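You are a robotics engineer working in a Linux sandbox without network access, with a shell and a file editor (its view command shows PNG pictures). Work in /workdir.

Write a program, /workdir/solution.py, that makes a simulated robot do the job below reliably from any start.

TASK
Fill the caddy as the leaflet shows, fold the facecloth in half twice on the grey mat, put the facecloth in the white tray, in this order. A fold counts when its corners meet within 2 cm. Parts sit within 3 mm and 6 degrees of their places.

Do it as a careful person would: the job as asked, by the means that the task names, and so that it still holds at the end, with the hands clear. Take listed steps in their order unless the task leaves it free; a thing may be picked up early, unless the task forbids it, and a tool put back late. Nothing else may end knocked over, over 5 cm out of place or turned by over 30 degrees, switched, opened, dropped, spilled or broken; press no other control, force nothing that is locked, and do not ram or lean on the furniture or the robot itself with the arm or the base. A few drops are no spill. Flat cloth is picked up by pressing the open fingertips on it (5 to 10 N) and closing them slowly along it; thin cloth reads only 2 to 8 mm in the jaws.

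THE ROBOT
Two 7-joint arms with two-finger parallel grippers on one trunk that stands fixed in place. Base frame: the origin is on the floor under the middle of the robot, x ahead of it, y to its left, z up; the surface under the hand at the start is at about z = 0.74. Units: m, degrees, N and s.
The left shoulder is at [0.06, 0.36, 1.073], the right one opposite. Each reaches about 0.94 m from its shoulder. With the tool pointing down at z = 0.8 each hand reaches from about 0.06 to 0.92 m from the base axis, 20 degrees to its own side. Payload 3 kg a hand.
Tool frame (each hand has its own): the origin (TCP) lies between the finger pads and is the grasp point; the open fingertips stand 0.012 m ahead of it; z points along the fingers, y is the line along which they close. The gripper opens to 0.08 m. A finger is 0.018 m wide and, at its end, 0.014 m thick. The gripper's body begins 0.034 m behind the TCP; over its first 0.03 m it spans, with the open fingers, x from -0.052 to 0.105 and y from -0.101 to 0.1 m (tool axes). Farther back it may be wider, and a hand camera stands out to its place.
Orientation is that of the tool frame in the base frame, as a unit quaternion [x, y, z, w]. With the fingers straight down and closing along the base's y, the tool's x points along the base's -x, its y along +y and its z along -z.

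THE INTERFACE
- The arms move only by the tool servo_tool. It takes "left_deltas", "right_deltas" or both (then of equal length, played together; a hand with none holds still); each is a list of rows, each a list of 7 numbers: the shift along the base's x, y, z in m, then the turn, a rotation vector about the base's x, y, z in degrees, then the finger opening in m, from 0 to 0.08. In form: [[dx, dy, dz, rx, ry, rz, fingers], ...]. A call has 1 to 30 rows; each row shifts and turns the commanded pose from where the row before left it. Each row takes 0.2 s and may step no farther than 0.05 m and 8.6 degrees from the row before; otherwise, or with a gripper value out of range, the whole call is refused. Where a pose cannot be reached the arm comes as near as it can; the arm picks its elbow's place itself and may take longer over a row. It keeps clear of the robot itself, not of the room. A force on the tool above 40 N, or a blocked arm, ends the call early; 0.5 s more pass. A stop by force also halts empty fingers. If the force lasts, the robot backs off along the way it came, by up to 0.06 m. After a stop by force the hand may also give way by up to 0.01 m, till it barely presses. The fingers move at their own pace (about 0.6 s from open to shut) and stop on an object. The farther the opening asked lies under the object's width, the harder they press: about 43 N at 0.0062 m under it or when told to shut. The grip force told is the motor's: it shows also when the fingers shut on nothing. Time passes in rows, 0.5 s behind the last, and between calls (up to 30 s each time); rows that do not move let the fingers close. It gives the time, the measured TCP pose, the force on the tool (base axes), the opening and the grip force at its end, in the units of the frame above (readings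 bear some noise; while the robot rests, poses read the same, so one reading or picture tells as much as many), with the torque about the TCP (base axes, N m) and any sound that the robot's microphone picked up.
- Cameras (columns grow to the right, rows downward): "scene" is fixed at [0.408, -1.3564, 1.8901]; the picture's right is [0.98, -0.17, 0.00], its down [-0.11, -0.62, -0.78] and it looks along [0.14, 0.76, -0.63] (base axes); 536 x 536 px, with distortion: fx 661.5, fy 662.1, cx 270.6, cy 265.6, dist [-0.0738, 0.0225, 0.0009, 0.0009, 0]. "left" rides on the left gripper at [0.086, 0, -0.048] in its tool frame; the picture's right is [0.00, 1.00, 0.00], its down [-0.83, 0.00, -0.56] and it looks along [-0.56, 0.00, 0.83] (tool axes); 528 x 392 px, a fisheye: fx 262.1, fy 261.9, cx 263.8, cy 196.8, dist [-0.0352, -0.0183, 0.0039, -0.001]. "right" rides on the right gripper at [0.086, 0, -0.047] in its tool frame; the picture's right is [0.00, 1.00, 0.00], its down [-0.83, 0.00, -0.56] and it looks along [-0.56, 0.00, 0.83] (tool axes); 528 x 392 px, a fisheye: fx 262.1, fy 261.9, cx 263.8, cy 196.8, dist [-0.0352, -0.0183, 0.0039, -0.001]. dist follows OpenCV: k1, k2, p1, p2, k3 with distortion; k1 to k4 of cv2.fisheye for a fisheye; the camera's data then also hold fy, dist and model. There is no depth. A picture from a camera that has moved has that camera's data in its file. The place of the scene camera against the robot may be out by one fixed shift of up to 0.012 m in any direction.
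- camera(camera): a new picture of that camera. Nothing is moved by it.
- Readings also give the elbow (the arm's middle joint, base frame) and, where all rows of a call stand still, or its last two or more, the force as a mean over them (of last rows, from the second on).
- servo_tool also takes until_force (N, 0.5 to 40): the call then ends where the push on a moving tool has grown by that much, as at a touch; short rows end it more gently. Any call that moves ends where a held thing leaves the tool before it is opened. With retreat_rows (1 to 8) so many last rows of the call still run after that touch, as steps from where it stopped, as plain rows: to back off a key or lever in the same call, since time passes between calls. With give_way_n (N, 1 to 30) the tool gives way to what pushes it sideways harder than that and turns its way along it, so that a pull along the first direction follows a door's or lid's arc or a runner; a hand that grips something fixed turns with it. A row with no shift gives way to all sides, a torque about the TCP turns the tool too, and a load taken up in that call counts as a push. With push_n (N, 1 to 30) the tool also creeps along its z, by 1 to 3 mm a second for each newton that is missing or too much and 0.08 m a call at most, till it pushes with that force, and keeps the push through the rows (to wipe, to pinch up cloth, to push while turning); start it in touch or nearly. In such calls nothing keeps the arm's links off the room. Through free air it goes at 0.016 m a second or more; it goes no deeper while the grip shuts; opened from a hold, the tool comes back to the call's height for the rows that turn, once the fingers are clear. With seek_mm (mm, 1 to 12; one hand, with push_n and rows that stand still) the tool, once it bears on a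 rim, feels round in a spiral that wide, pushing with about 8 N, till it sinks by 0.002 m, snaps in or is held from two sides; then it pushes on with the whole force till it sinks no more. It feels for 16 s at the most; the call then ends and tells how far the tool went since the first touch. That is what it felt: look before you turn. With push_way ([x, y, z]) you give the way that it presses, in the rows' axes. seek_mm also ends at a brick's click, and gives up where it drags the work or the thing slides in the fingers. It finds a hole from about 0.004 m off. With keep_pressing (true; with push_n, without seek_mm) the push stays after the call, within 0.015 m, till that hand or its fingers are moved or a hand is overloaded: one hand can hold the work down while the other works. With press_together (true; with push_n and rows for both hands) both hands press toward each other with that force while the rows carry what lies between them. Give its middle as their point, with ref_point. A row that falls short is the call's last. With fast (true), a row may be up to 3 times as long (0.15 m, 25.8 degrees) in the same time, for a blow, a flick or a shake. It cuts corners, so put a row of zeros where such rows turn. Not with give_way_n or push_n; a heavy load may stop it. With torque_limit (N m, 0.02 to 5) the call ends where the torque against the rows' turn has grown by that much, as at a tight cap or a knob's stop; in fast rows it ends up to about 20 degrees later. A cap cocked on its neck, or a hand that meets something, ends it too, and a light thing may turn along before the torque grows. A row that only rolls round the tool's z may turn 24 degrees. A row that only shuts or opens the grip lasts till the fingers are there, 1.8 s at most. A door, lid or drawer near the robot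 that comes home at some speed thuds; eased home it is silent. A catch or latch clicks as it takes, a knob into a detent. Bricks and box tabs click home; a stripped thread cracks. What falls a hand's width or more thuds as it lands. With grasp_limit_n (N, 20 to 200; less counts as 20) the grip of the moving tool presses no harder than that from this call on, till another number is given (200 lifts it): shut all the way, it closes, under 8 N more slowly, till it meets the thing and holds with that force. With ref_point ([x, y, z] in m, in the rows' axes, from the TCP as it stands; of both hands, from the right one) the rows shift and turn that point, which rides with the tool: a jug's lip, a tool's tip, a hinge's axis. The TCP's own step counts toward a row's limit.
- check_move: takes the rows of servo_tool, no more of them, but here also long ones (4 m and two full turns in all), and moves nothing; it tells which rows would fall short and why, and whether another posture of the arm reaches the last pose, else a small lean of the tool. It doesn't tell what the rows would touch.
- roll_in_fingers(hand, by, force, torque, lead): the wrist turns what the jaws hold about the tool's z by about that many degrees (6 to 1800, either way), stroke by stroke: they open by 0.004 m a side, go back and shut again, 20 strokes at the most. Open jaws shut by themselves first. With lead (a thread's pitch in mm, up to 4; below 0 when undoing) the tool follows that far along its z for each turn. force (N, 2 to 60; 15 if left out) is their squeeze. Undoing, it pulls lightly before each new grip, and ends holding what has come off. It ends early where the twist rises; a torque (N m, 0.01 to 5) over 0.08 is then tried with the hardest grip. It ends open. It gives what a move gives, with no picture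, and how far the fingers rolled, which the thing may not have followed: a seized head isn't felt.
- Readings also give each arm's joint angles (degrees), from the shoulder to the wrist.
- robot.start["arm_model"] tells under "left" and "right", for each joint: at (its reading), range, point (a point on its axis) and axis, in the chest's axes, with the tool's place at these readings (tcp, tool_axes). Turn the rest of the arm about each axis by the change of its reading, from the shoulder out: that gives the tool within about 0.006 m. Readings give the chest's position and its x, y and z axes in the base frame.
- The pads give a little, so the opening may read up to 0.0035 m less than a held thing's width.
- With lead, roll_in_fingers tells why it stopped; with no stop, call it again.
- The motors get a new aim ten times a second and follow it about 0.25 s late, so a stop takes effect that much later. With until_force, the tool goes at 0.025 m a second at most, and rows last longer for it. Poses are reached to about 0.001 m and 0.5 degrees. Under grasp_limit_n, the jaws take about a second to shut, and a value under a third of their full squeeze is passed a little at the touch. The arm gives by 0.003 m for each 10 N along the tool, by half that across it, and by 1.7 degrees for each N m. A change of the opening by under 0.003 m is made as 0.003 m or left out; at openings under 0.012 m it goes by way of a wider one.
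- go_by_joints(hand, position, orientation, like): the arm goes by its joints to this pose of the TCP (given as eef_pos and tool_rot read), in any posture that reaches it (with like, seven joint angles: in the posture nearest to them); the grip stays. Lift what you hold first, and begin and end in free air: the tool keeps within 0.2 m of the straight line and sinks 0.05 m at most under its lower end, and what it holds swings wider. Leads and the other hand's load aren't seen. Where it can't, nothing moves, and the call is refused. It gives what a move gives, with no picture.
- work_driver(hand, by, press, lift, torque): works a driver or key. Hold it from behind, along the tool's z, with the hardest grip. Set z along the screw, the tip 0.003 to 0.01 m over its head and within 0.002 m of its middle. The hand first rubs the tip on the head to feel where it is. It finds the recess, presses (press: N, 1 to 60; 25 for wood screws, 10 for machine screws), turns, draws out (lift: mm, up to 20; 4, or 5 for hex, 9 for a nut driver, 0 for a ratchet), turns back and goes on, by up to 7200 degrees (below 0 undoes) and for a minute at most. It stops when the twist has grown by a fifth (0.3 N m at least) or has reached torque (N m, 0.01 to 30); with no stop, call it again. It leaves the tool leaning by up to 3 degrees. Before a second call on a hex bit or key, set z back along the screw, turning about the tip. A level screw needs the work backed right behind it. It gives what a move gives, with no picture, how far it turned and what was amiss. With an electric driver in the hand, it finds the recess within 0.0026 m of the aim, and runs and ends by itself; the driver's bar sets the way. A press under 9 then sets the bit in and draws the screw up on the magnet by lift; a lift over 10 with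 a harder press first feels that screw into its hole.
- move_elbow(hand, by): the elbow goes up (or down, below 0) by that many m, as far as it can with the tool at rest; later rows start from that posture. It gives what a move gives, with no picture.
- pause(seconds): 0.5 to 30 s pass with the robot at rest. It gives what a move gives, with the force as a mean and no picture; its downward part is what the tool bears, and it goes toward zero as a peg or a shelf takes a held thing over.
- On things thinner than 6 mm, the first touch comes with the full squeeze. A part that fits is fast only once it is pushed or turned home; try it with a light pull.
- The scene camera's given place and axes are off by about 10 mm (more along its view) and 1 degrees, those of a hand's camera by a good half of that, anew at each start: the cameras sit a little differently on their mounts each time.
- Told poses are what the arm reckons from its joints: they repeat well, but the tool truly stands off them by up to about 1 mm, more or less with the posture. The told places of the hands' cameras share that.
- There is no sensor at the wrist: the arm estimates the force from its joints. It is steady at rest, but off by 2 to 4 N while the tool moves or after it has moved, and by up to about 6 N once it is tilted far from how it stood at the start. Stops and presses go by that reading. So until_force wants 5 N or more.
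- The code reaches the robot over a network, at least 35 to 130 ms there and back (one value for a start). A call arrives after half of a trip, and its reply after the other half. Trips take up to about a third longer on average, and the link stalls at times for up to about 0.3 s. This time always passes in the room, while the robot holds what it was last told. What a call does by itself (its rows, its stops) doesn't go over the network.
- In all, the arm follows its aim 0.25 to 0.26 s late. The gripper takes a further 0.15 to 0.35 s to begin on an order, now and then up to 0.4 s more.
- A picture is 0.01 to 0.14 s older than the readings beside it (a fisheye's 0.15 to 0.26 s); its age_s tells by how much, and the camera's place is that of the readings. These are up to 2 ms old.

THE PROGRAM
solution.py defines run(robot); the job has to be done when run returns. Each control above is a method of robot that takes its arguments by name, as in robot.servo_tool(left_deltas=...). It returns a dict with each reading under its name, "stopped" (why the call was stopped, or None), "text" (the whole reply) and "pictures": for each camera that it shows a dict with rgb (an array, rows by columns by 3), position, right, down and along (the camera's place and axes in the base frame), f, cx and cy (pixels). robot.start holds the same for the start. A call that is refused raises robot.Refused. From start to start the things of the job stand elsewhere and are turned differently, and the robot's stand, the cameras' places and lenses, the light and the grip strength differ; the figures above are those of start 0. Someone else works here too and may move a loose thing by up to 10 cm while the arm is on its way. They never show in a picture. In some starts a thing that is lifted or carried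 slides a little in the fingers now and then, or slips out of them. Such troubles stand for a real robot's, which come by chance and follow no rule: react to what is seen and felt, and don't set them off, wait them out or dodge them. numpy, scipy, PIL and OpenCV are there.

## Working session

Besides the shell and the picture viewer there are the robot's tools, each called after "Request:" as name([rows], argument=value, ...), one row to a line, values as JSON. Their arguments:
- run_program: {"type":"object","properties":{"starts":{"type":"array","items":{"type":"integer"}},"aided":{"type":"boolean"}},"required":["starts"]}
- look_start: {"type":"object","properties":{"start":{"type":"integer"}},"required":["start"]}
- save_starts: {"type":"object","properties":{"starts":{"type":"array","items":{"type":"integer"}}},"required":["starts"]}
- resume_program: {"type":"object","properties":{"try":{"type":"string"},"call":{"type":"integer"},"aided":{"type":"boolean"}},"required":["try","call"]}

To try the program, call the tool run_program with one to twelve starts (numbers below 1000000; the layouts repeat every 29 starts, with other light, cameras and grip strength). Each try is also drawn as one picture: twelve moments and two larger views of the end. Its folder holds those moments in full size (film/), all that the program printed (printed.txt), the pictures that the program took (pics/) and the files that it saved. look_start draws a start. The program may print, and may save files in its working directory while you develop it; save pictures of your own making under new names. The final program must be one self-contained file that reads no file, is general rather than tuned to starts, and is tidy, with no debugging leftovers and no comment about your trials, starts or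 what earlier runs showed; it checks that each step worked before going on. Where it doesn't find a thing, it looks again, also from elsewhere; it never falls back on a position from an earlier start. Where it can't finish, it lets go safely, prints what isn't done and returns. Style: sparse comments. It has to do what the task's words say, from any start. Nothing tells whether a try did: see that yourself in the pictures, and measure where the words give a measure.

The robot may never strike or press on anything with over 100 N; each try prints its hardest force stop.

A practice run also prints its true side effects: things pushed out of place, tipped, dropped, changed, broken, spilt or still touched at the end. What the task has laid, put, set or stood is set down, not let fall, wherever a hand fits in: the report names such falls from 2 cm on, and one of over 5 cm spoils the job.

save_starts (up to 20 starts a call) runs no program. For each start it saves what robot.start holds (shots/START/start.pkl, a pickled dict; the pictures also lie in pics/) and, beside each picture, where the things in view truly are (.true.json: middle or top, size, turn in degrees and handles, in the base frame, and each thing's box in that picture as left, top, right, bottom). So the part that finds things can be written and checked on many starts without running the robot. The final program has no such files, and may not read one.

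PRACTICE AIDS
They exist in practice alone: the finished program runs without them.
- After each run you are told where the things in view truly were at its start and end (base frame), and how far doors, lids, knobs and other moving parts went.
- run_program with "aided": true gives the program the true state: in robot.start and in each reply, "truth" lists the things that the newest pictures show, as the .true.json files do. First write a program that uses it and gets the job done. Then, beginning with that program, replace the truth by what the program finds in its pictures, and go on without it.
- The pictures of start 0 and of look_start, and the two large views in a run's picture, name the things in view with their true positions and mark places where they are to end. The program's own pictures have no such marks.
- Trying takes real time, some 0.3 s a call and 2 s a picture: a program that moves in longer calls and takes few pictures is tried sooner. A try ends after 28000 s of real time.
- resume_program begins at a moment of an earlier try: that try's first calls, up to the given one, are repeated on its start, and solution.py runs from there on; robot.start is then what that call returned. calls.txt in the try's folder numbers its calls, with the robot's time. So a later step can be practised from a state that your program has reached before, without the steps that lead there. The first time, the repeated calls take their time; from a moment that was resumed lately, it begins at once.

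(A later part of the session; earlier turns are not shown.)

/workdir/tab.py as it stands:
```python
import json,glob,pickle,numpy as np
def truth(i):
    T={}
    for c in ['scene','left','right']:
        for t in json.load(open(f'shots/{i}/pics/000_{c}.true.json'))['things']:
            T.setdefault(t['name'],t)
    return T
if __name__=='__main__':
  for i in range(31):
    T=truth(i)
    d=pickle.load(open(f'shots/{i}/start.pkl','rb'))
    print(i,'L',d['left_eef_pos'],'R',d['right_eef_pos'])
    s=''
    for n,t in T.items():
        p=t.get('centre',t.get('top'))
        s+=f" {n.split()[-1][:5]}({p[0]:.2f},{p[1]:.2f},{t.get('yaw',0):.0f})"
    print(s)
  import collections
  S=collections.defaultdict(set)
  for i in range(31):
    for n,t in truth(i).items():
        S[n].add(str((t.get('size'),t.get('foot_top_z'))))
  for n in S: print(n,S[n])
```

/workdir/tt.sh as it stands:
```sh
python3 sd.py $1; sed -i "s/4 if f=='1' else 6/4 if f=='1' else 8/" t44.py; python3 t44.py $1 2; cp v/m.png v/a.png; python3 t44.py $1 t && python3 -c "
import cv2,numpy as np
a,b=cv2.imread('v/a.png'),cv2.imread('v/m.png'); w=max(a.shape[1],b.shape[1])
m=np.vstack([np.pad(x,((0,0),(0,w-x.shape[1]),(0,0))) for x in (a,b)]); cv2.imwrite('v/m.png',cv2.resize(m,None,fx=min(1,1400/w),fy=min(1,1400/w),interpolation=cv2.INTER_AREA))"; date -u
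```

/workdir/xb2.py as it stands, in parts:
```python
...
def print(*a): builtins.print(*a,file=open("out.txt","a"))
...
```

Request:
run_program(starts=[293,295,297,299,306,309,314,315,288,289], aided=true)

```text
start 293: the program ran to its end; ended at 249 s after 110 calls; force stops 0; side effects: none; picture: runs/090_start293/film.png
truly, at the start (base frame, m): manicure caddy middle [0.776, 0.211, 0.752], turned -96.0 degrees; hand mist bottle middle [0.568, 0.383, 0.783], turned 156.0 degrees; cotton pad jar middle [0.571, 0.227, 0.765], turned 38.0 degrees; buffer block middle [0.747, 0.382, 0.782], turned 96.0 degrees; hand balm tub middle [0.645, 0.261, 0.766], turned 168.0 degrees; finger bowl middle [0.561, 0.314, 0.757], turned -100.0 degrees; cuticle oil dropper middle [0.657, 0.135, 0.775], turned 173.0 degrees; scrubbing brush middle [0.562, 0.109, 0.752], turned -53.0 degrees; wooden jar lid middle [0.581, -0.396, 0.753], turned -5.0 degrees; facecloth middle [0.739, -0.105, 0.743], its own corners [[0.591, 0.05, 0.743], [0.594, -0.252, 0.743], [0.878, -0.254, 0.743], [0.874, 0.047, 0.744]], 100% lying open; grey mat top [0.695, -0.11, 0.74], turned -90.0 degrees; tray top [0.822, -0.437, 0.744], turned -79.0 degrees
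truly, at the end (base frame, m): manicure caddy middle [0.776, 0.211, 0.752], turned -96.0 degrees; hand mist bottle middle [0.568, 0.383, 0.783], turned 156.0 degrees; cotton pad jar middle [0.571, 0.227, 0.765], turned 38.0 degrees; buffer block middle [0.747, 0.382, 0.782], turned 96.0 degrees; hand balm tub middle [0.645, 0.261, 0.766], turned 168.0 degrees; finger bowl middle [0.561, 0.314, 0.757], turned -100.0 degrees; cuticle oil dropper middle [0.657, 0.135, 0.775], turned 173.0 degrees; scrubbing brush middle [0.562, 0.109, 0.752], turned -53.0 degrees; wooden jar lid middle [0.581, -0.396, 0.753], turned -5.0 degrees; facecloth middle [0.825, -0.446, 0.756], its own corners [[0.749, -0.518, 0.753], [0.749, -0.511, 0.761], [0.763, -0.511, 0.765], [0.754, -0.51, 0.747]], 27% lying open; grey mat top [0.695, -0.11, 0.74], turned -90.0 degrees; tray top [0.822, -0.437, 0.744], turned -79.0 degrees; white tray middle [0.822, -0.437, 0.755], turned -79.0 degrees

start 295: the program ran to its end; ended at 243 s after 102 calls; force stops 0; side effects: none; picture: runs/090_start295/film.png
truly, at the start (base frame, m): manicure caddy middle [0.818, 0.366, 0.752], turned -85.0 degrees; hand mist bottle middle [0.643, 0.298, 0.783], turned 116.0 degrees; cotton pad jar middle [0.635, 0.431, 0.765], turned -77.0 degrees; buffer block middle [0.594, 0.527, 0.782], turned -106.0 degrees; hand balm tub middle [0.557, 0.369, 0.766], turned -144.0 degrees; finger bowl middle [0.58, 0.612, 0.757], turned 117.0 degrees; cuticle oil dropper middle [0.561, 0.285, 0.775], turned 55.0 degrees; scrubbing brush middle [0.808, 0.573, 0.752], turned -81.0 degrees; wooden jar lid middle [0.584, -0.189, 0.753], turned -175.0 degrees; facecloth middle [0.741, 0.045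, 0.743], its own corners [[0.599, 0.205, 0.743], [0.59, -0.096, 0.743], [0.873, -0.11, 0.743], [0.882, 0.191, 0.744]], 100% lying open; grey mat top [0.695, 0.04, 0.74], turned -90.0 degrees; tray top [0.77, -0.32, 0.744], turned -68.0 degrees
truly, at the end (base frame, m): manicure caddy middle [0.818, 0.366, 0.752], turned -85.0 degrees; hand mist bottle middle [0.643, 0.298, 0.783], turned 116.0 degrees; cotton pad jar middle [0.635, 0.431, 0.765], turned -77.0 degrees; buffer block middle [0.594, 0.527, 0.782], turned -106.0 degrees; hand balm tub middle [0.557, 0.369, 0.766], turned -144.0 degrees; finger bowl middle [0.58, 0.612, 0.757], turned 117.0 degrees; cuticle oil dropper middle [0.561, 0.285, 0.775], turned 55.0 degrees; scrubbing brush middle [0.808, 0.573, 0.752], turned -81.0 degrees; wooden jar lid middle [0.584, -0.189, 0.753], turned -175.0 degrees; facecloth middle [0.777, -0.327, 0.756], its own corners [[0.717, -0.412, 0.753], [0.716, -0.406, 0.761], [0.728, -0.403, 0.765], [0.721, -0.405, 0.747]], 27% lying open; grey mat top [0.695, 0.04, 0.74], turned -90.0 degrees; tray top [0.77, -0.32, 0.744], turned -68.0 degrees; white tray middle [0.77, -0.32, 0.755], turned -68.0 degrees

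start 297: the program ran to its end; ended at 245 s after 110 calls; force stops 0; side effects: none; picture: runs/090_start297/film.png
truly, at the start (base frame, m): manicure caddy middle [0.803, 0.163, 0.752], turned 81.0 degrees; hand mist bottle middle [0.731, 0.386, 0.783], turned -117.0 degrees; cotton pad jar middle [0.666, 0.211, 0.765], turned 91.0 degrees; buffer block middle [0.659, 0.341, 0.782], turned -15.0 degrees; hand balm tub middle [0.634, 0.101, 0.766], turned 119.0 degrees; finger bowl middle [0.569, 0.308, 0.757], turned 112.0 degrees; cuticle oil dropper middle [0.639, 0.275, 0.775], turned -141.0 degrees; scrubbing brush middle [0.569, 0.164, 0.752], turned -78.0 degrees; wooden jar lid middle [0.664, -0.465, 0.753], turned 122.0 degrees; facecloth middle [0.719, -0.202, 0.743], its own corners [[0.572, -0.046, 0.743], [0.573, -0.347, 0.743], [0.856, -0.352, 0.743], [0.856, -0.051, 0.744]], 100% lying open; grey mat top [0.695, -0.16, 0.74], turned -90.0 degrees; tray top [0.84, -0.488, 0.744], turned -106.0 degrees
truly, at the end (base frame, m): manicure caddy middle [0.803, 0.163, 0.752], turned 81.0 degrees; cotton pad jar middle [0.666, 0.211, 0.765], turned 91.0 degrees; hand balm tub middle [0.634, 0.101, 0.766], turned 119.0 degrees; finger bowl middle [0.569, 0.308, 0.757], turned 112.0 degrees; scrubbing brush middle [0.569, 0.164, 0.752], turned -78.0 degrees; wooden jar lid middle [0.664, -0.465, 0.753], turned 122.0 degrees; facecloth middle [0.839, -0.5, 0.758], its own corners [[0.741, -0.53, 0.753], [0.746, -0.527, 0.761], [0.759, -0.531, 0.765], [0.75, -0.521, 0.747]], 26% lying open; grey mat top [0.695, -0.16, 0.74], turned -90.0 degrees; tray top [0.84, -0.488, 0.744], turned -106.0 degrees; white tray middle [0.84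, -0.488, 0.755], turned -106.0 degrees

start 299: the program ran to its end; ended at 235 s after 103 calls; force stops 0; side effects: none; picture: runs/090_start299/film.png
truly, at the start (base frame, m): manicure caddy middle [0.823, 0.326, 0.752], turned 90.0 degrees; hand mist bottle middle [0.581, 0.398, 0.783], turned 177.0 degrees; cotton pad jar middle [0.674, 0.418, 0.765], turned -111.0 degrees; buffer block middle [0.714, 0.274, 0.782], turned 125.0 degrees; hand balm tub middle [0.787, 0.144, 0.766], turned -58.0 degrees; finger bowl middle [0.676, 0.145, 0.757], turned 105.0 degrees; cuticle oil dropper middle [0.591, 0.186, 0.775], turned -161.0 degrees; scrubbing brush middle [0.592, 0.309, 0.752], turned 111.0 degrees; wooden jar lid middle [0.555, -0.436, 0.753], turned -141.0 degrees; facecloth middle [0.734, -0.079, 0.743], its own corners [[0.598, 0.086, 0.743], [0.578, -0.214, 0.743], [0.861, -0.238, 0.743], [0.88, 0.062, 0.744]], 100% lying open; grey mat top [0.695, -0.06, 0.74], turned -90.0 degrees; tray top [0.739, -0.363, 0.744], turned -74.0 degrees; white tray middle [0.739, -0.363, 0.755], turned -74.0 degrees
truly, at the end (base frame, m): manicure caddy middle [0.823, 0.326, 0.752], turned 90.0 degrees; hand mist bottle middle [0.581, 0.398, 0.783], turned 177.0 degrees; cotton pad jar middle [0.674, 0.418, 0.765], turned -111.0 degrees; buffer block middle [0.714, 0.274, 0.782], turned 125.0 degrees; hand balm tub middle [0.787, 0.144, 0.766], turned -58.0 degrees; finger bowl middle [0.676, 0.145, 0.757], turned 105.0 degrees; cuticle oil dropper middle [0.591, 0.186, 0.775], turned -161.0 degrees; scrubbing brush middle [0.592, 0.309, 0.752], turned 111.0 degrees; wooden jar lid middle [0.555, -0.436, 0.753], turned -141.0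 degrees; facecloth middle [0.74, -0.375, 0.758], its own corners [[0.672, -0.452, 0.753], [0.675, -0.446, 0.761], [0.689, -0.442, 0.765], [0.676, -0.441, 0.747]], 26% lying open; grey mat top [0.695, -0.06, 0.74], turned -90.0 degrees; tray top [0.739, -0.363, 0.744], turned -74.0 degrees; white tray middle [0.739, -0.363, 0.755], turned -74.0 degrees

start 306: the program ran to its end; ended at 153 s after 77 calls; force stops 0; side effects: none; picture: runs/090_start306/film.png
truly, at the start (base frame, m): manicure caddy middle [0.752, 0.221, 0.752], turned 92.0 degrees; hand mist bottle middle [0.841, 0.385, 0.783], turned 78.0 degrees; cotton pad jar middle [0.812, 0.491, 0.765], turned -120.0 degrees; buffer block middle [0.749, 0.4, 0.782], turned 4.0 degrees; hand balm tub middle [0.564, 0.354, 0.766], turned 49.0 degrees; finger bowl middle [0.578, 0.503, 0.757], turned -29.0 degrees; cuticle oil dropper middle [0.62, 0.294, 0.775], turned -128.0 degrees; scrubbing brush middle [0.598, 0.151, 0.752], turned 126.0 degrees; wooden jar lid middle [0.593, -0.416, 0.753], turned -78.0 degrees; facecloth middle [0.707, -0.082, 0.743], its own corners [[0.543, 0.056, 0.743], [0.579, -0.243, 0.743], [0.861, -0.215, 0.743], [0.826, 0.083, 0.744]], 100% lying open; grey mat top [0.695, -0.06, 0.74], turned -90.0 degrees; tray top [0.788, -0.383, 0.744], turned -72.0 degrees; white tray middle [0.788, -0.383, 0.755], turned -72.0 degrees
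truly, at the end (base frame, m): manicure caddy middle [0.752, 0.221, 0.752], turned 92.0 degrees; hand mist bottle middle [0.841, 0.385, 0.783], turned 78.0 degrees; cotton pad jar middle [0.812, 0.491, 0.765], turned -120.0 degrees; buffer block middle [0.749, 0.4, 0.782], turned 4.0 degrees; hand balm tub middle [0.564, 0.354, 0.766], turned 49.0 degrees; finger bowl middle [0.578, 0.503, 0.757], turned -29.0 degrees; cuticle oil dropper middle [0.62, 0.294, 0.775], turned -128.0 degrees; scrubbing brush middle [0.598, 0.151, 0.752], turned 126.0 degrees; wooden jar lid middle [0.593, -0.416, 0.753], turned -78.0 degrees; facecloth middle [0.623, -0.057, 0.745], its own corners [[0.769, 0.024, 0.749], [0.484, 0.006, 0.737], [0.482, -0.001, 0.727], [0.768, 0.012, 0.743]], 50% lying open; grey mat top [0.695, -0.06, 0.74], turned -90.0 degrees; tray top [0.788, -0.383, 0.744], turned -72.0 degrees; white tray middle [0.788, -0.383, 0.755], turned -72.0 degrees

start 309: the program ran to its end; ended at 268 s after 120 calls; force stops 0; side effects: none; picture: runs/090_start309/film.png
truly, at the start (base frame, m): manicure caddy middle [0.801, 0.151, 0.752], turned -94.0 degrees; hand mist bottle middle [0.829, 0.358, 0.783], turned 142.0 degrees; cotton pad jar middle [0.59, 0.208, 0.765], turned -98.0 degrees; buffer block middle [0.675, 0.191, 0.782], turned -67.0 degrees; hand balm tub middle [0.643, 0.285, 0.766], turned -86.0 degrees; finger bowl middle [0.515, 0.296, 0.757], turned 120.0 degrees; cuticle oil dropper middle [0.714, 0.328, 0.775], turned 121.0 degrees; scrubbing brush middle [0.621, 0.051, 0.752], turned -73.0 degrees; wooden jar lid middle [0.615, -0.397, 0.753], turned 50.0 degrees; facecloth middle [0.713, -0.152, 0.743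], its own corners [[0.592, 0.024, 0.743], [0.547, -0.273, 0.743], [0.826, -0.321, 0.743], [0.87, -0.023, 0.744]], 100% lying open; grey mat top [0.695, -0.16, 0.74], turned -90.0 degrees; tray top [0.792, -0.474, 0.744], turned -102.0 degrees; white tray middle [0.792, -0.474, 0.755], turned -102.0 degrees
truly, at the end (base frame, m): manicure caddy middle [0.801, 0.151, 0.752], turned -94.0 degrees; hand mist bottle middle [0.829, 0.358, 0.783], turned 142.0 degrees; cotton pad jar middle [0.59, 0.208, 0.765], turned -98.0 degrees; buffer block middle [0.675, 0.191, 0.782], turned -67.0 degrees; hand balm tub middle [0.643, 0.285, 0.766], turned -86.0 degrees; finger bowl middle [0.515, 0.296, 0.757], turned 120.0 degrees; cuticle oil dropper middle [0.714, 0.328, 0.775], turned 121.0 degrees; scrubbing brush middle [0.621, 0.051, 0.752], turned -73.0 degrees; wooden jar lid middle [0.615, -0.397, 0.753], turned 50.0 degrees; facecloth middle [0.791, -0.489, 0.758], its own corners [[0.694, -0.514, 0.753], [0.698, -0.514, 0.761], [0.709, -0.517, 0.765], [0.702, -0.508, 0.747]], 26% lying open; grey mat top [0.695, -0.16, 0.74], turned -90.0 degrees; tray top [0.792, -0.474, 0.744], turned -102.0 degrees; white tray middle [0.792, -0.474, 0.755], turned -102.0 degrees

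start 314: the program ran to its end; ended at 243 s after 102 calls; force stops 0; side effects: none; picture: runs/090_start314/film.png
truly, at the start (base frame, m): manicure caddy middle [0.789, 0.262, 0.752], turned -85.0 degrees; hand mist bottle middle [0.596, 0.359, 0.783], turned -112.0 degrees; cotton pad jar middle [0.663, 0.27, 0.765], turned -13.0 degrees; buffer block middle [0.675, 0.187, 0.782], turned -11.0 degrees; hand balm tub middle [0.564, 0.215, 0.766], turned -46.0 degrees; finger bowl middle [0.746, 0.45, 0.757], turned -36.0 degrees; cuticle oil dropper middle [0.542, 0.35, 0.775], turned -130.0 degrees; scrubbing brush middle [0.635, 0.107, 0.752], turned 130.0 degrees; wooden jar lid middle [0.54, -0.427, 0.753], turned -79.0 degrees; facecloth middle [0.716, -0.131, 0.743], its own corners [[0.558, 0.013, 0.743], [0.581, -0.287, 0.743], [0.864, -0.271, 0.743], [0.841, 0.029, 0.744]], 100% lying open; grey mat top [0.695, -0.11, 0.74], turned -90.0 degrees; tray top [0.709, -0.396, 0.744], turned -90.0 degrees; white tray middle [0.709, -0.396, 0.755], turned -90.0 degrees
truly, at the end (base frame, m): manicure caddy middle [0.789, 0.262, 0.752], turned -85.0 degrees; hand mist bottle middle [0.596, 0.359, 0.783], turned -112.0 degrees; cotton pad jar middle [0.663, 0.27, 0.765], turned -13.0 degrees; buffer block middle [0.675, 0.187, 0.782], turned -11.0 degrees; hand balm tub middle [0.564, 0.215, 0.766], turned -46.0 degrees; finger bowl middle [0.746, 0.45, 0.757], turned -36.0 degrees; cuticle oil dropper middle [0.542, 0.35, 0.775], turned -130.0 degrees; scrubbing brush middle [0.635, 0.107, 0.752], turned 130.0 degrees; wooden jar lid middle [0.54, -0.427, 0.753], turned -79.0 degrees; facecloth middle [0.718, -0.406, 0.756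], its own corners [[0.628, -0.459, 0.753], [0.627, -0.451, 0.761], [0.64, -0.453, 0.765], [0.635, -0.452, 0.747]], 28% lying open; grey mat top [0.695, -0.11, 0.74], turned -90.0 degrees; tray top [0.709, -0.396, 0.744], turned -90.0 degrees; white tray middle [0.709, -0.396, 0.755], turned -90.0 degrees

start 315: the program ran to its end; ended at 228 s after 102 calls; force stops 0; side effects: none; picture: runs/090_start315/film.png
truly, at the start (base frame, m): manicure caddy middle [0.776, 0.332, 0.752], turned -97.0 degrees; hand mist bottle middle [0.64, 0.391, 0.783], turned 154.0 degrees; cotton pad jar middle [0.832, 0.083, 0.765], turned 73.0 degrees; buffer block middle [0.632, 0.154, 0.782], turned 178.0 degrees; hand balm tub middle [0.56, 0.09, 0.766], turned -67.0 degrees; finger bowl middle [0.567, 0.406, 0.757], turned 118.0 degrees; cuticle oil dropper middle [0.582, 0.29, 0.775], turned 141.0 degrees; scrubbing brush middle [0.586, 0.219, 0.752], turned -179.0 degrees; wooden jar lid middle [0.539, -0.348, 0.753], turned -177.0 degrees; facecloth middle [0.675, -0.118, 0.743], its own corners [[0.522, 0.032, 0.743], [0.535, -0.269, 0.743], [0.819, -0.262, 0.743], [0.805, 0.038, 0.744]], 100% lying open; grey mat top [0.695, -0.11, 0.74], turned -90.0 degrees; tray top [0.731, -0.43, 0.744], turned -77.0 degrees
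truly, at the end (base frame, m): manicure caddy middle [0.776, 0.332, 0.752], turned -97.0 degrees; hand mist bottle middle [0.64, 0.391, 0.783], turned 154.0 degrees; cotton pad jar middle [0.832, 0.083, 0.765], turned 73.0 degrees; buffer block middle [0.632, 0.154, 0.782], turned 178.0 degrees; hand balm tub middle [0.56, 0.09, 0.766], turned -67.0 degrees; cuticle oil dropper middle [0.582, 0.29, 0.775], turned 141.0 degrees; scrubbing brush middle [0.586, 0.219, 0.752], turned -179.0 degrees; wooden jar lid middle [0.539, -0.348, 0.753], turned -177.0 degrees; facecloth middle [0.736, -0.438, 0.757], its own corners [[0.671, -0.514, 0.753], [0.664, -0.511, 0.761], [0.677, -0.51, 0.765], [0.674, -0.504, 0.747]], 27% lying open; grey mat top [0.695, -0.11, 0.74], turned -90.0 degrees; tray top [0.731, -0.43, 0.744], turned -77.0 degrees; white tray middle [0.731, -0.43, 0.755], turned -77.0 degrees

start 288: the program ran to its end; ended at 200 s after 83 calls; force stops 0; side effects: none; picture: runs/090_start288/film.png
truly, at the start (base frame, m): manicure caddy middle [0.8, 0.335, 0.752], turned 77.0 degrees; hand mist bottle middle [0.633, 0.629, 0.783], turned 39.0 degrees; cotton pad jar middle [0.61, 0.367, 0.765], turned -2.0 degrees; buffer block middle [0.525, 0.371, 0.782], turned -5.0 degrees; hand balm tub middle [0.646, 0.292, 0.766], turned -33.0 degrees; finger bowl middle [0.565, 0.448, 0.757], turned -94.0 degrees; cuticle oil dropper middle [0.561, 0.595, 0.775], turned 171.0 degrees; scrubbing brush middle [0.563, 0.251, 0.752], turned 105.0 degrees; wooden jar lid middle [0.563, -0.192, 0.753], turned -153.0 degrees; facecloth middle [0.696, 0.039, 0.743], its own corners [[0.542, 0.189, 0.743], [0.556, -0.112, 0.743], [0.84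, -0.106, 0.743], [0.826, 0.195, 0.744]], 100% lying open; grey mat top [0.695, 0.04, 0.74], turned -90.0 degrees; tray top [0.816, -0.249, 0.744], turned -89.0 degrees
truly, at the end (base frame, m): manicure caddy middle [0.8, 0.335, 0.752], turned 77.0 degrees; hand mist bottle middle [0.633, 0.629, 0.783], turned 39.0 degrees; cotton pad jar middle [0.61, 0.367, 0.765], turned -2.0 degrees; buffer block middle [0.525, 0.371, 0.782], turned -5.0 degrees; hand balm tub middle [0.646, 0.292, 0.766], turned -33.0 degrees; finger bowl middle [0.565, 0.448, 0.757], turned -94.0 degrees; cuticle oil dropper middle [0.561, 0.595, 0.775], turned 171.0 degrees; scrubbing brush middle [0.563, 0.251, 0.752], turned 105.0 degrees; wooden jar lid middle [0.563, -0.192, 0.753], turned -153.0 degrees; facecloth middle [0.56, -0.03, 0.752], its own corners [[0.486, -0.098, 0.744], [0.475, -0.093, 0.75], [0.487, -0.09, 0.759], [0.493, -0.087, 0.735]], 28% lying open; grey mat top [0.695, 0.04, 0.74], turned -90.0 degrees; tray top [0.816, -0.249, 0.744], turned -89.0 degrees; white tray middle [0.816, -0.249, 0.755], turned -89.0 degrees

start 289: the program ran to its end; ended at 158 s after 83 calls; force stops 0; side effects: none; picture: runs/090_start289/film.png
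truly, at the start (base frame, m): manicure caddy middle [0.809, 0.347, 0.752], turned -97.0 degrees; hand mist bottle middle [0.559, 0.354, 0.783], turned 108.0 degrees; cotton pad jar middle [0.652, 0.463, 0.765], turned -60.0 degrees; buffer block middle [0.605, 0.222, 0.782], turned 59.0 degrees; hand balm tub middle [0.725, 0.147, 0.766], turned 138.0 degrees; finger bowl middle [0.68, 0.302, 0.757], turned -3.0 degrees; cuticle oil dropper middle [0.569, 0.27, 0.775], turned 73.0 degrees; scrubbing brush middle [0.646, 0.144, 0.752], turned -155.0 degrees; wooden jar lid middle [0.554, -0.277, 0.753], turned -53.0 degrees; facecloth middle [0.714, -0.057, 0.743], its own corners [[0.565, 0.097, 0.743], [0.57, -0.204, 0.743], [0.853, -0.206, 0.743], [0.849, 0.095, 0.744]], 100% lying open; grey mat top [0.695, -0.06, 0.74], turned -90.0 degrees; tray top [0.788, -0.41, 0.744], turned -65.0 degrees
truly, at the end (base frame, m): manicure caddy middle [0.809, 0.347, 0.752], turned -97.0 degrees; hand mist bottle middle [0.559, 0.354, 0.783], turned 108.0 degrees; cotton pad jar middle [0.652, 0.463, 0.765], turned -60.0 degrees; buffer block middle [0.605, 0.222, 0.782], turned 59.0 degrees; hand balm tub middle [0.725, 0.147, 0.766], turned 138.0 degrees; finger bowl middle [0.68, 0.302, 0.757], turned -3.0 degrees; cuticle oil dropper middle [0.569, 0.27, 0.775], turned 73.0 degrees; scrubbing brush middle [0.646, 0.144, 0.752], turned -155.0 degrees; wooden jar lid middle [0.554, -0.277, 0.753], turned -53.0 degrees; facecloth middle [0.637, -0.064, 0.746], its own corners [[0.571, 0.093, 0.748], [0.571, -0.209, 0.747], [0.575, -0.212, 0.743], [0.584, 0.088, 0.743]], 53% lying open; grey mat top [0.695, -0.06, 0.74], turned -90.0 degrees; tray top [0.788, -0.41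, 0.744], turned -65.0 degrees; white tray middle [0.788, -0.41, 0.755], turned -65.0 degrees; manicure leaflet middle [1.038, 0.08, 0.873], turned -91.0 degrees
('the facecloth could not be taken')
<run_path>.Trouble: the facecloth could not be taken
```

```bash
cd /workdir && sh tt.sh 90; for d in runs/090_*; do grep -h " off \| tray " $d/out.txt | cut -d' ' -f2- | tr '\n' ';' | tr -s ' '; echo; done
```

```text
288 lo:.032 L-13,4 R-8,4 L3,12 R3,8 op4.6 =(-13,4)(-7,17)(-1,7)M18 t72 =(-12,4)(-6,16)(-2,6)M17 t72 op6.1 !!196.8 TROUBLE not all layers of the facecloth were caught
289 lo:.022 !!<run_path>.Trouble: the facecloth could not be taken
293  L-12,3 R-5,3 L3,13 R2,5 L3,12 R2,5 op5.4 =(-12,4)(-8,8)(-5,-2)M12 t73 =(-11,4)(-8,8)(-6,-3)M12 t71 =(-11,5)(-9,10)(-6,-1)M13 t71 op10.2
    TRAY(6,-8) =(-8,5)(-1,5)(-1,-9)M16 t74
295  L-11,4 R-4,5 L3,10 R1,4 op5.2 =(-10,4)(-7,11)(-4,3)M13 t71 =(-9,5)(-7,11)(-4,1)M13 t71 =(-10,5)(-8,12)(-6,2)M14 t71 op9.1
    TRAY(10,-4) =(-6,5)(0,5)(1,-7)M14 t73
297 pl:40 L-14,3 R-2,2 L2,13 R1,3 L3,13 R0,4 op5.1 =(-13,3)(-9,9)(-6,-1)M13 t73 =(-13,5)(-8,12)(-5,1)M14 t71 =(-13,6)(-9,13)(-6,2)M16 t71 op9.6
    TRAY(2,-8) =(-12,5)(-7,2)(-6,-12)M18 t81
299 pl:40 L-13,3 R-4,3 L2,12 R1,4 L3,11 R0,4 op5.3 =(-12,4)(-7,7)(-5,-6)M13 t73 =(-12,6)(-6,9)(-3,-3)M13 t68 op9.2
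    TRAY(5,-7) =(-11,5)(-5,2)(-2,-13)M20 t82
306 cy:.04 L-12,3 R-6,4 L-1,12 R2,7 L0,12 R1,7 L0,12 R1,8 L1,12 R2,7 !! TROUBLE the facecloth could not be slid to the table's edge
309 cy:.04,pl:40 L-12,4 R-4,5 L3,11 R3,6 op4.9 =(-12,4)(-12,11)(-8,2)M16 t74 =(-11,5)(-12,9)(-8,0)M15 t73 =(-11,5)(-13,10)(-9,0)M16 t69 op9.2
    TRAY(5,-11) =(-9,4)(-7,1)(-5,-10)M15 t84
314 pl:0 L-12,2 R-4,3 L2,11 R1,4 op5.0 =(-11,3)(-7,7)(-4,-3)M11 t72 =(-10,3)(-8,9)(-6,-2)M11 t71 =(-10,4)(-8,9)(-7,-2)M12 t70 op9.3
    TRAY(14,-7) =(-8,5)(-1,8)(0,-5)M13 t74
315 l1:55 L-13,3 R-3,1 L2,13 R0,4 op5.0 =(-13,3)(-9,14)(-7,4)M16 t72 =(-11,2)(-10,12)(-8,2)M16 t71 =(-12,3)(-9,14)(-8,2)M17 t71 op8.8
    TRAY(8,-5) =(-10,4)(-6,10)(-6,-3)M13 t73
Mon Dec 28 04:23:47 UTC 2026
off -89.223 [-63.1 81.2];off -2.742 [ 2.3 21.4];off 176.925 [162.8 1.7];off 2.354 [ 6.6 -2.9];

off -88.79 [-62.4 -4.6];off -5.028 [ 6.3 16.2];off -0.977 [1.7 4.7];off 179.968 [158.6 -3. ];off 3.982 [ 9.2 -6.8];off 0.145 [-1.8 -1.4];tray 0.945 [0.5 0.3 0. ] -0.116;
off -89.09 [-60.6 75.2];off -3.547 [ 3.8 18.2];off 176.144 [162. 2.9];off 3.579 [10.9 -7.8];off 0.465 [-0.8 -2.7];tray 0.853 [1.6 0.9 0. ] -0.137;
off -88.378 [-61.2 -4.3];off -5.4 [ 7.2 16.2];off -1.02 [0.9 3.8];off -179.397 [158.2 -3.9];off -1.991 [8.9 1. ];off -0.585 [-0.4 -1. ];tray 0.659 [ 3.3 -0. 0. ] 0.094;
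off -88.655 [-59.8 -4.9];off -7.895 [ 3.5 22.4];off -1.358 [0. 5.2];off -179.611 [152.9 -3.5];off -1.48 [ 5.5 -2.2];tray 0.945 [-0. 0.9 0. ] -0.087;
off -89.187 [-60.9 -3.3];off -11.929 [ 0.2 38.1];off -9.012 [-4.7 27.8];off -7.265 [-5.6 23.2];
off -89.471 [-60.2 -7.3];off -4.947 [ 5.7 16.2];off 175.377 [163.5 3.3];off 2.404 [ 9.7 -3.8];off 0.433 [-0.8 -0.1];tray 0.946 [-0.3 0.2 0. ] -0.043;
off -88.625 [-58.1 -5.9];off -3.09 [ 5. 11.];off 178.69 [160. -1.4];off 3.957 [ 7.6 -7.7];off 0.414 [ 1.2 -2.6];tray 0.945 [0.9 0.3 0. ] 0.155;
off -88.583 [-59.2 -3.5];off -3.594 [ 5.4 14.4];off 176.745 [164.6 1.5];off 4.026 [ 9.7 -3.6];off 0.739 [ 0.1 -2.1];tray 0.95 [0.3 1.2 0. ] 0.19;
```

View /workdir/v/m.png

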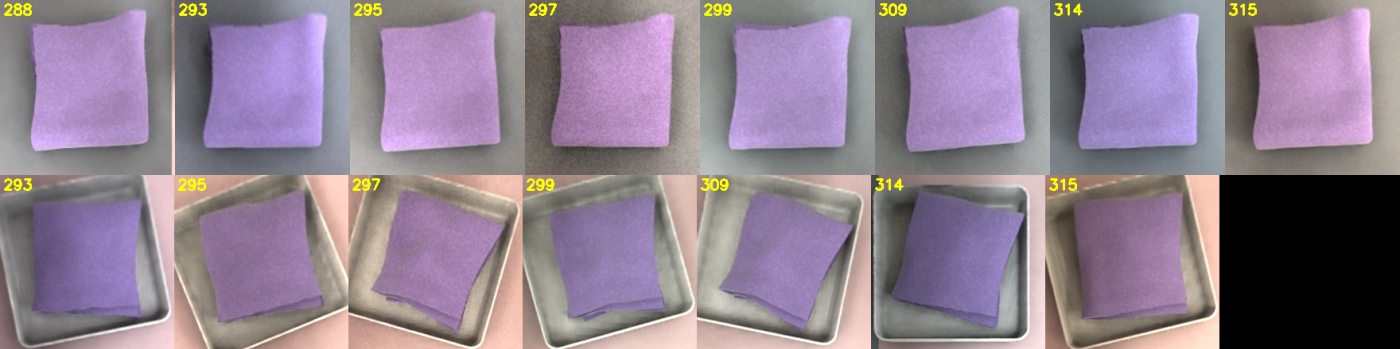

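```bash
cd /workdir && grep -v " pic " runs/090_start306/out.txt | sed -n '12,60p' | cut -c1-170; echo; grep -v " pic \|call" runs/090_start289/out.txt | cut -c1-170 | head -20; grep -h " IN " runs/090_*/out.txt | sed 's/.*\]\] //'
```

```text
112.4   call 49 drag r [0.6292, -0.06, 0.7589] F[1.9, -1.7, 8.0] op0.0698 g0.1 
116.5 outline 1 [[476.1, -19.7], [497.9, -155.3], [793.0, -92.8], [764.1, 49.0]] [298.8 141. ] 11.929
116.5 ## 1 [[763, 49], [477, -17], [475, -24], [764, 37]] top 0.759 0.52
116.5 off -11.929 [ 0.2 38.1]
122.5   call 56 press r [0.6329, -0.055, 0.7648] F[-0.9, -1.0, 2.4] op0.0701 g0.0 
123.9   call 57 drag r [0.6269, -0.0599, 0.7602] F[0.2, 0.3, 3.6] op0.0701 g0.1 
127.6 outline 1 [[475.0, -16.0], [486.4, -151.5], [785.1, -103.8], [762.4, 39.3]] [297.5 140.3] 9.012
127.6 ## 1 [[762, 39], [476, -13], [475, -20], [762, 27]] top 0.759 0.51
127.6 off -9.012 [-4.7 27.8]
133.7   call 64 press r [0.6274, -0.0581, 0.7641] F[-1.4, -1.4, 3.0] op0.0701 g0.0 
134.8   call 65 drag r [0.6268, -0.0591, 0.7608] F[0.0, -0.2, 4.0] op0.0701 g0.2 
138.5 outline 1 [[476.5, -11.2], [483.7, -146.3], [782.3, -108.4], [763.3, 34.6]] [295.7 139.7] 7.265
138.5 ## 1 [[763, 35], [478, -8], [477, -16], [763, 23]] top 0.759 0.51
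138.5 off -7.265 [-5.6 23.2]
144.6   call 72 press r [0.6259, -0.0584, 0.7598] F[-1.3, -1.0, 5.0] op0.0698 g0.1 
145.5   call 73 drag r [0.627, -0.0587, 0.7592] F[-0.2, -0.5, 6.2] op0.0701 g0.1 
149.2 outline 1 [[483.3, 3.3], [478.5, -132.5], [777.8, -120.3], [770.7, 23.9]] [293.9 140. ] 2.318
149.2 ## 1 [[769, 24], [484, 6], [482, -1], [768, 12]] top 0.758 0.5
149.2 TROUBLE the facecloth could not be slid to the table's edge

0.0 VAR {lo:0.022}
53.1 outline 0 [[565.4, 96.1], [570.2, -204.2], [855.4, -205.1], [850.7, 94.4]] [285.2 299.9] 0.334
53.1 ## 0 [[565, 97], [570, -204], [853, -206], [849, 95]] top 0.745 1.0
64.3 outline 0 [[557.7, 88.8], [559.3, -212.3], [842.6, -209.6], [835.4, 85.2]] [280.5 297.9] 0.394
64.3 ## 0 [[558, 90], [559, -212], [842, -210], [835, 85]] top 0.747 1.0
75.0 outline 0 [[556.5, 88.5], [558.0, -213.1], [841.7, -210.7], [834.7, 83.7]] [281. 298.] 0.298
75.0 ## 0 [[557, 89], [557, -213], [841, -211], [833, 84]] top 0.747 1.0
85.8 outline 0 [[556.5, 87.4], [557.4, -213.7], [841.2, -210.8], [833.3, 83.1]] [280.3 297.5] 0.368
85.8 ## 0 [[556, 89], [557, -213], [840, -211], [833, 84]] top 0.747 1.0
96.7 outline 0 [[555.8, 87.3], [555.8, -213.5], [838.8, -212.3], [833.4, 81.7]] [280.3 297.5] 0.046
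96.7 ## 0 [[556, 88], [555, -213], [839, -212], [832, 82]] top 0.748 1.0
117.8 outline 0 [[549.3, 87.2], [555.7, -213.5], [839.1, -213.5], [831.4, 85.7]] [282.8 300. ] 0.623
117.8 ## 0 [[548, 88], [554, -213], [838, -213], [829, 86]] top 0.746 1.0
127.7 near 4 [[-1.3, 0.7], [-2.4, 0.2], [-0.4, -0.2], [-0.2, 1.6]]
142.9 holds [0.0064, 0.0073]
  File "solution.py", line 1557, in run
    try: _run(_Spy(robot))
         ~~~~^^^^^^^^^^^^^
  File "solution.py", line 1526, in run
    _run0(robot)
[156. 144.] 0.0 IN [ 6.3 -7.9] 11.418
[156.1 144.7] 11.689 IN [ 9.5 -4.3] 22.308
[154.5 146.2] -21.251 IN [ 1.6 -7.8] 74.035
[155.8 141.8] 6.116 IN [ 5.4 -6.7] 15.613
[152.1 141.3] -26.565 IN [  4.9 -11.4] -11.564
[157.7 148.6] -13.57 IN [13.8 -6.9] 0.302
[162.6 143.4] 3.814 IN [ 8.3 -5. ] 13.616
```

```bash
cd /workdir && cat > t46.py <<'EOF'
import glob,sys,numpy as np
from tab import truth as T
for r in sys.argv[1:]:
  for d in sorted(glob.glob(f'runs/{int(r):03d}_*')):
    s=int(d.split('start')[1]); brink=T(s%29)['grey mat']['top'][0]*1000-185
    L=[l for l in open(d+'/out.txt') if len(l.split())>2]
    g=lambda l:np.array(eval(l[l.index('[['):l.index(']]')+2]))
    o1=[g(l) for l in L if l.split()[1:3]==['outline','1']]; t1=[g(l) for l in L if l.split()[1:3]==['##','1']]; t2=[g(l) for l in L if l.split()[1:3]==['##','2']]
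    cl=[g(l) for l in L if l.split()[1:4]==['%%','clamp','1']]
    if not t2: continue
    P=o1[-1]; c=t1[-1]; e=t2[0]
    print(s,'near',P[:2,0]-brink,'far',P[2:,0]-brink,'len %.0f'%(P[2:,0].mean()-P[:2,0].mean()),'true',c[:,0]-brink,'clamp',cl[0][1:3,0],'res',e[1:3,0]-e[3,0], e[1:3,1]-e[3,1],'dy %.0f'%(P[2:,1].mean()-P[:2,1].mean()))
EOF
python3 t46.py 90 88
```

```text
288 near [-25.8 -27.3] far [277.1 264.7] len 297 true [264. -25. -28. 261.] clamp [-12 -15] res [16  7] [8 2] dy 15
293 near [-27.5 -28.9] far [269.8 269.9] len 298 true [269. -27. -29. 266.] clamp [-14 -18] res [ 8 -2] [8 5] dy 8
295 near [-29.  -26.6] far [275.4 265.2] len 298 true [264. -28. -29. 261.] clamp [-13 -17] res [10  3] [8 4] dy 21
297 near [-28.7 -27.4] far [266.7 268.9] len 296 true [268. -29. -29. 265.] clamp [-17 -19] res [ 9 -1] [9 6] dy 8
299 near [-28.8 -27.2] far [265.9 267.1] len 294 true [267. -29. -29. 264.] clamp [-17 -19] res [ 7 -6] [7 5] dy 10
309 near [-28.6 -20.9] far [279.4 269.8] len 299 true [268. -29. -32. 265.] clamp [-15 -20] res [9 1] [13  8] dy 29
314 near [-30.8 -26.9] far [273.2 268.1] len 300 true [268. -29. -30. 266.] clamp [-15 -18] res [ 7 -3] [7 4] dy 19
315 near [-28.8 -25.2] far [278.1 269.5] len 301 true [268. -29. -29. 266.] clamp [-16 -19] res [13  3] [10  7] dy 22
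264 near [-26.8 -29. ] far [277.2 271.3] len 302 true [270. -27. -29. 268.] clamp [-13 -16] res [25 16] [13  9] dy 11
266 near [-27.7 -27.4] far [278.8 265.2] len 300 true [265. -27. -28. 263.] clamp [-14 -15] res [28 16] [14 10] dy 15
268 near [-25.8 -24.7] far [279.8 272.5] len 301 true [271. -27. -30. 265.] clamp [-13 -16] res [26 18] [10  5] dy 17
270 near [-27.1 -24.2] far [284.2 273.3] len 304 true [270. -27. -30. 267.] clamp [-15 -17] res [27 17] [17 11] dy 19
277 near [-28.3 -25.4] far [278.5 267.8] len 300 true [266. -29. -30. 266.] clamp [-16 -17] res [24 16] [16 13] dy 21
280 near [-27.7 -27.2] far [280.4 269.9] len 303 true [271. -27. -28. 270.] clamp [-12 -14] res [23 11] [17 15] dy 14
285 near [-27.1 -27.8] far [279.4 270.8] len 303 true [270. -27. -29. 268.] clamp [-15 -18] res [22 14] [16 12] dy 14
286 near [-28.5 -29. ] far [278.9 269.2] len 303 true [269. -29. -30. 267.] clamp [-14 -17] res [23 14] [15  9] dy 15
```

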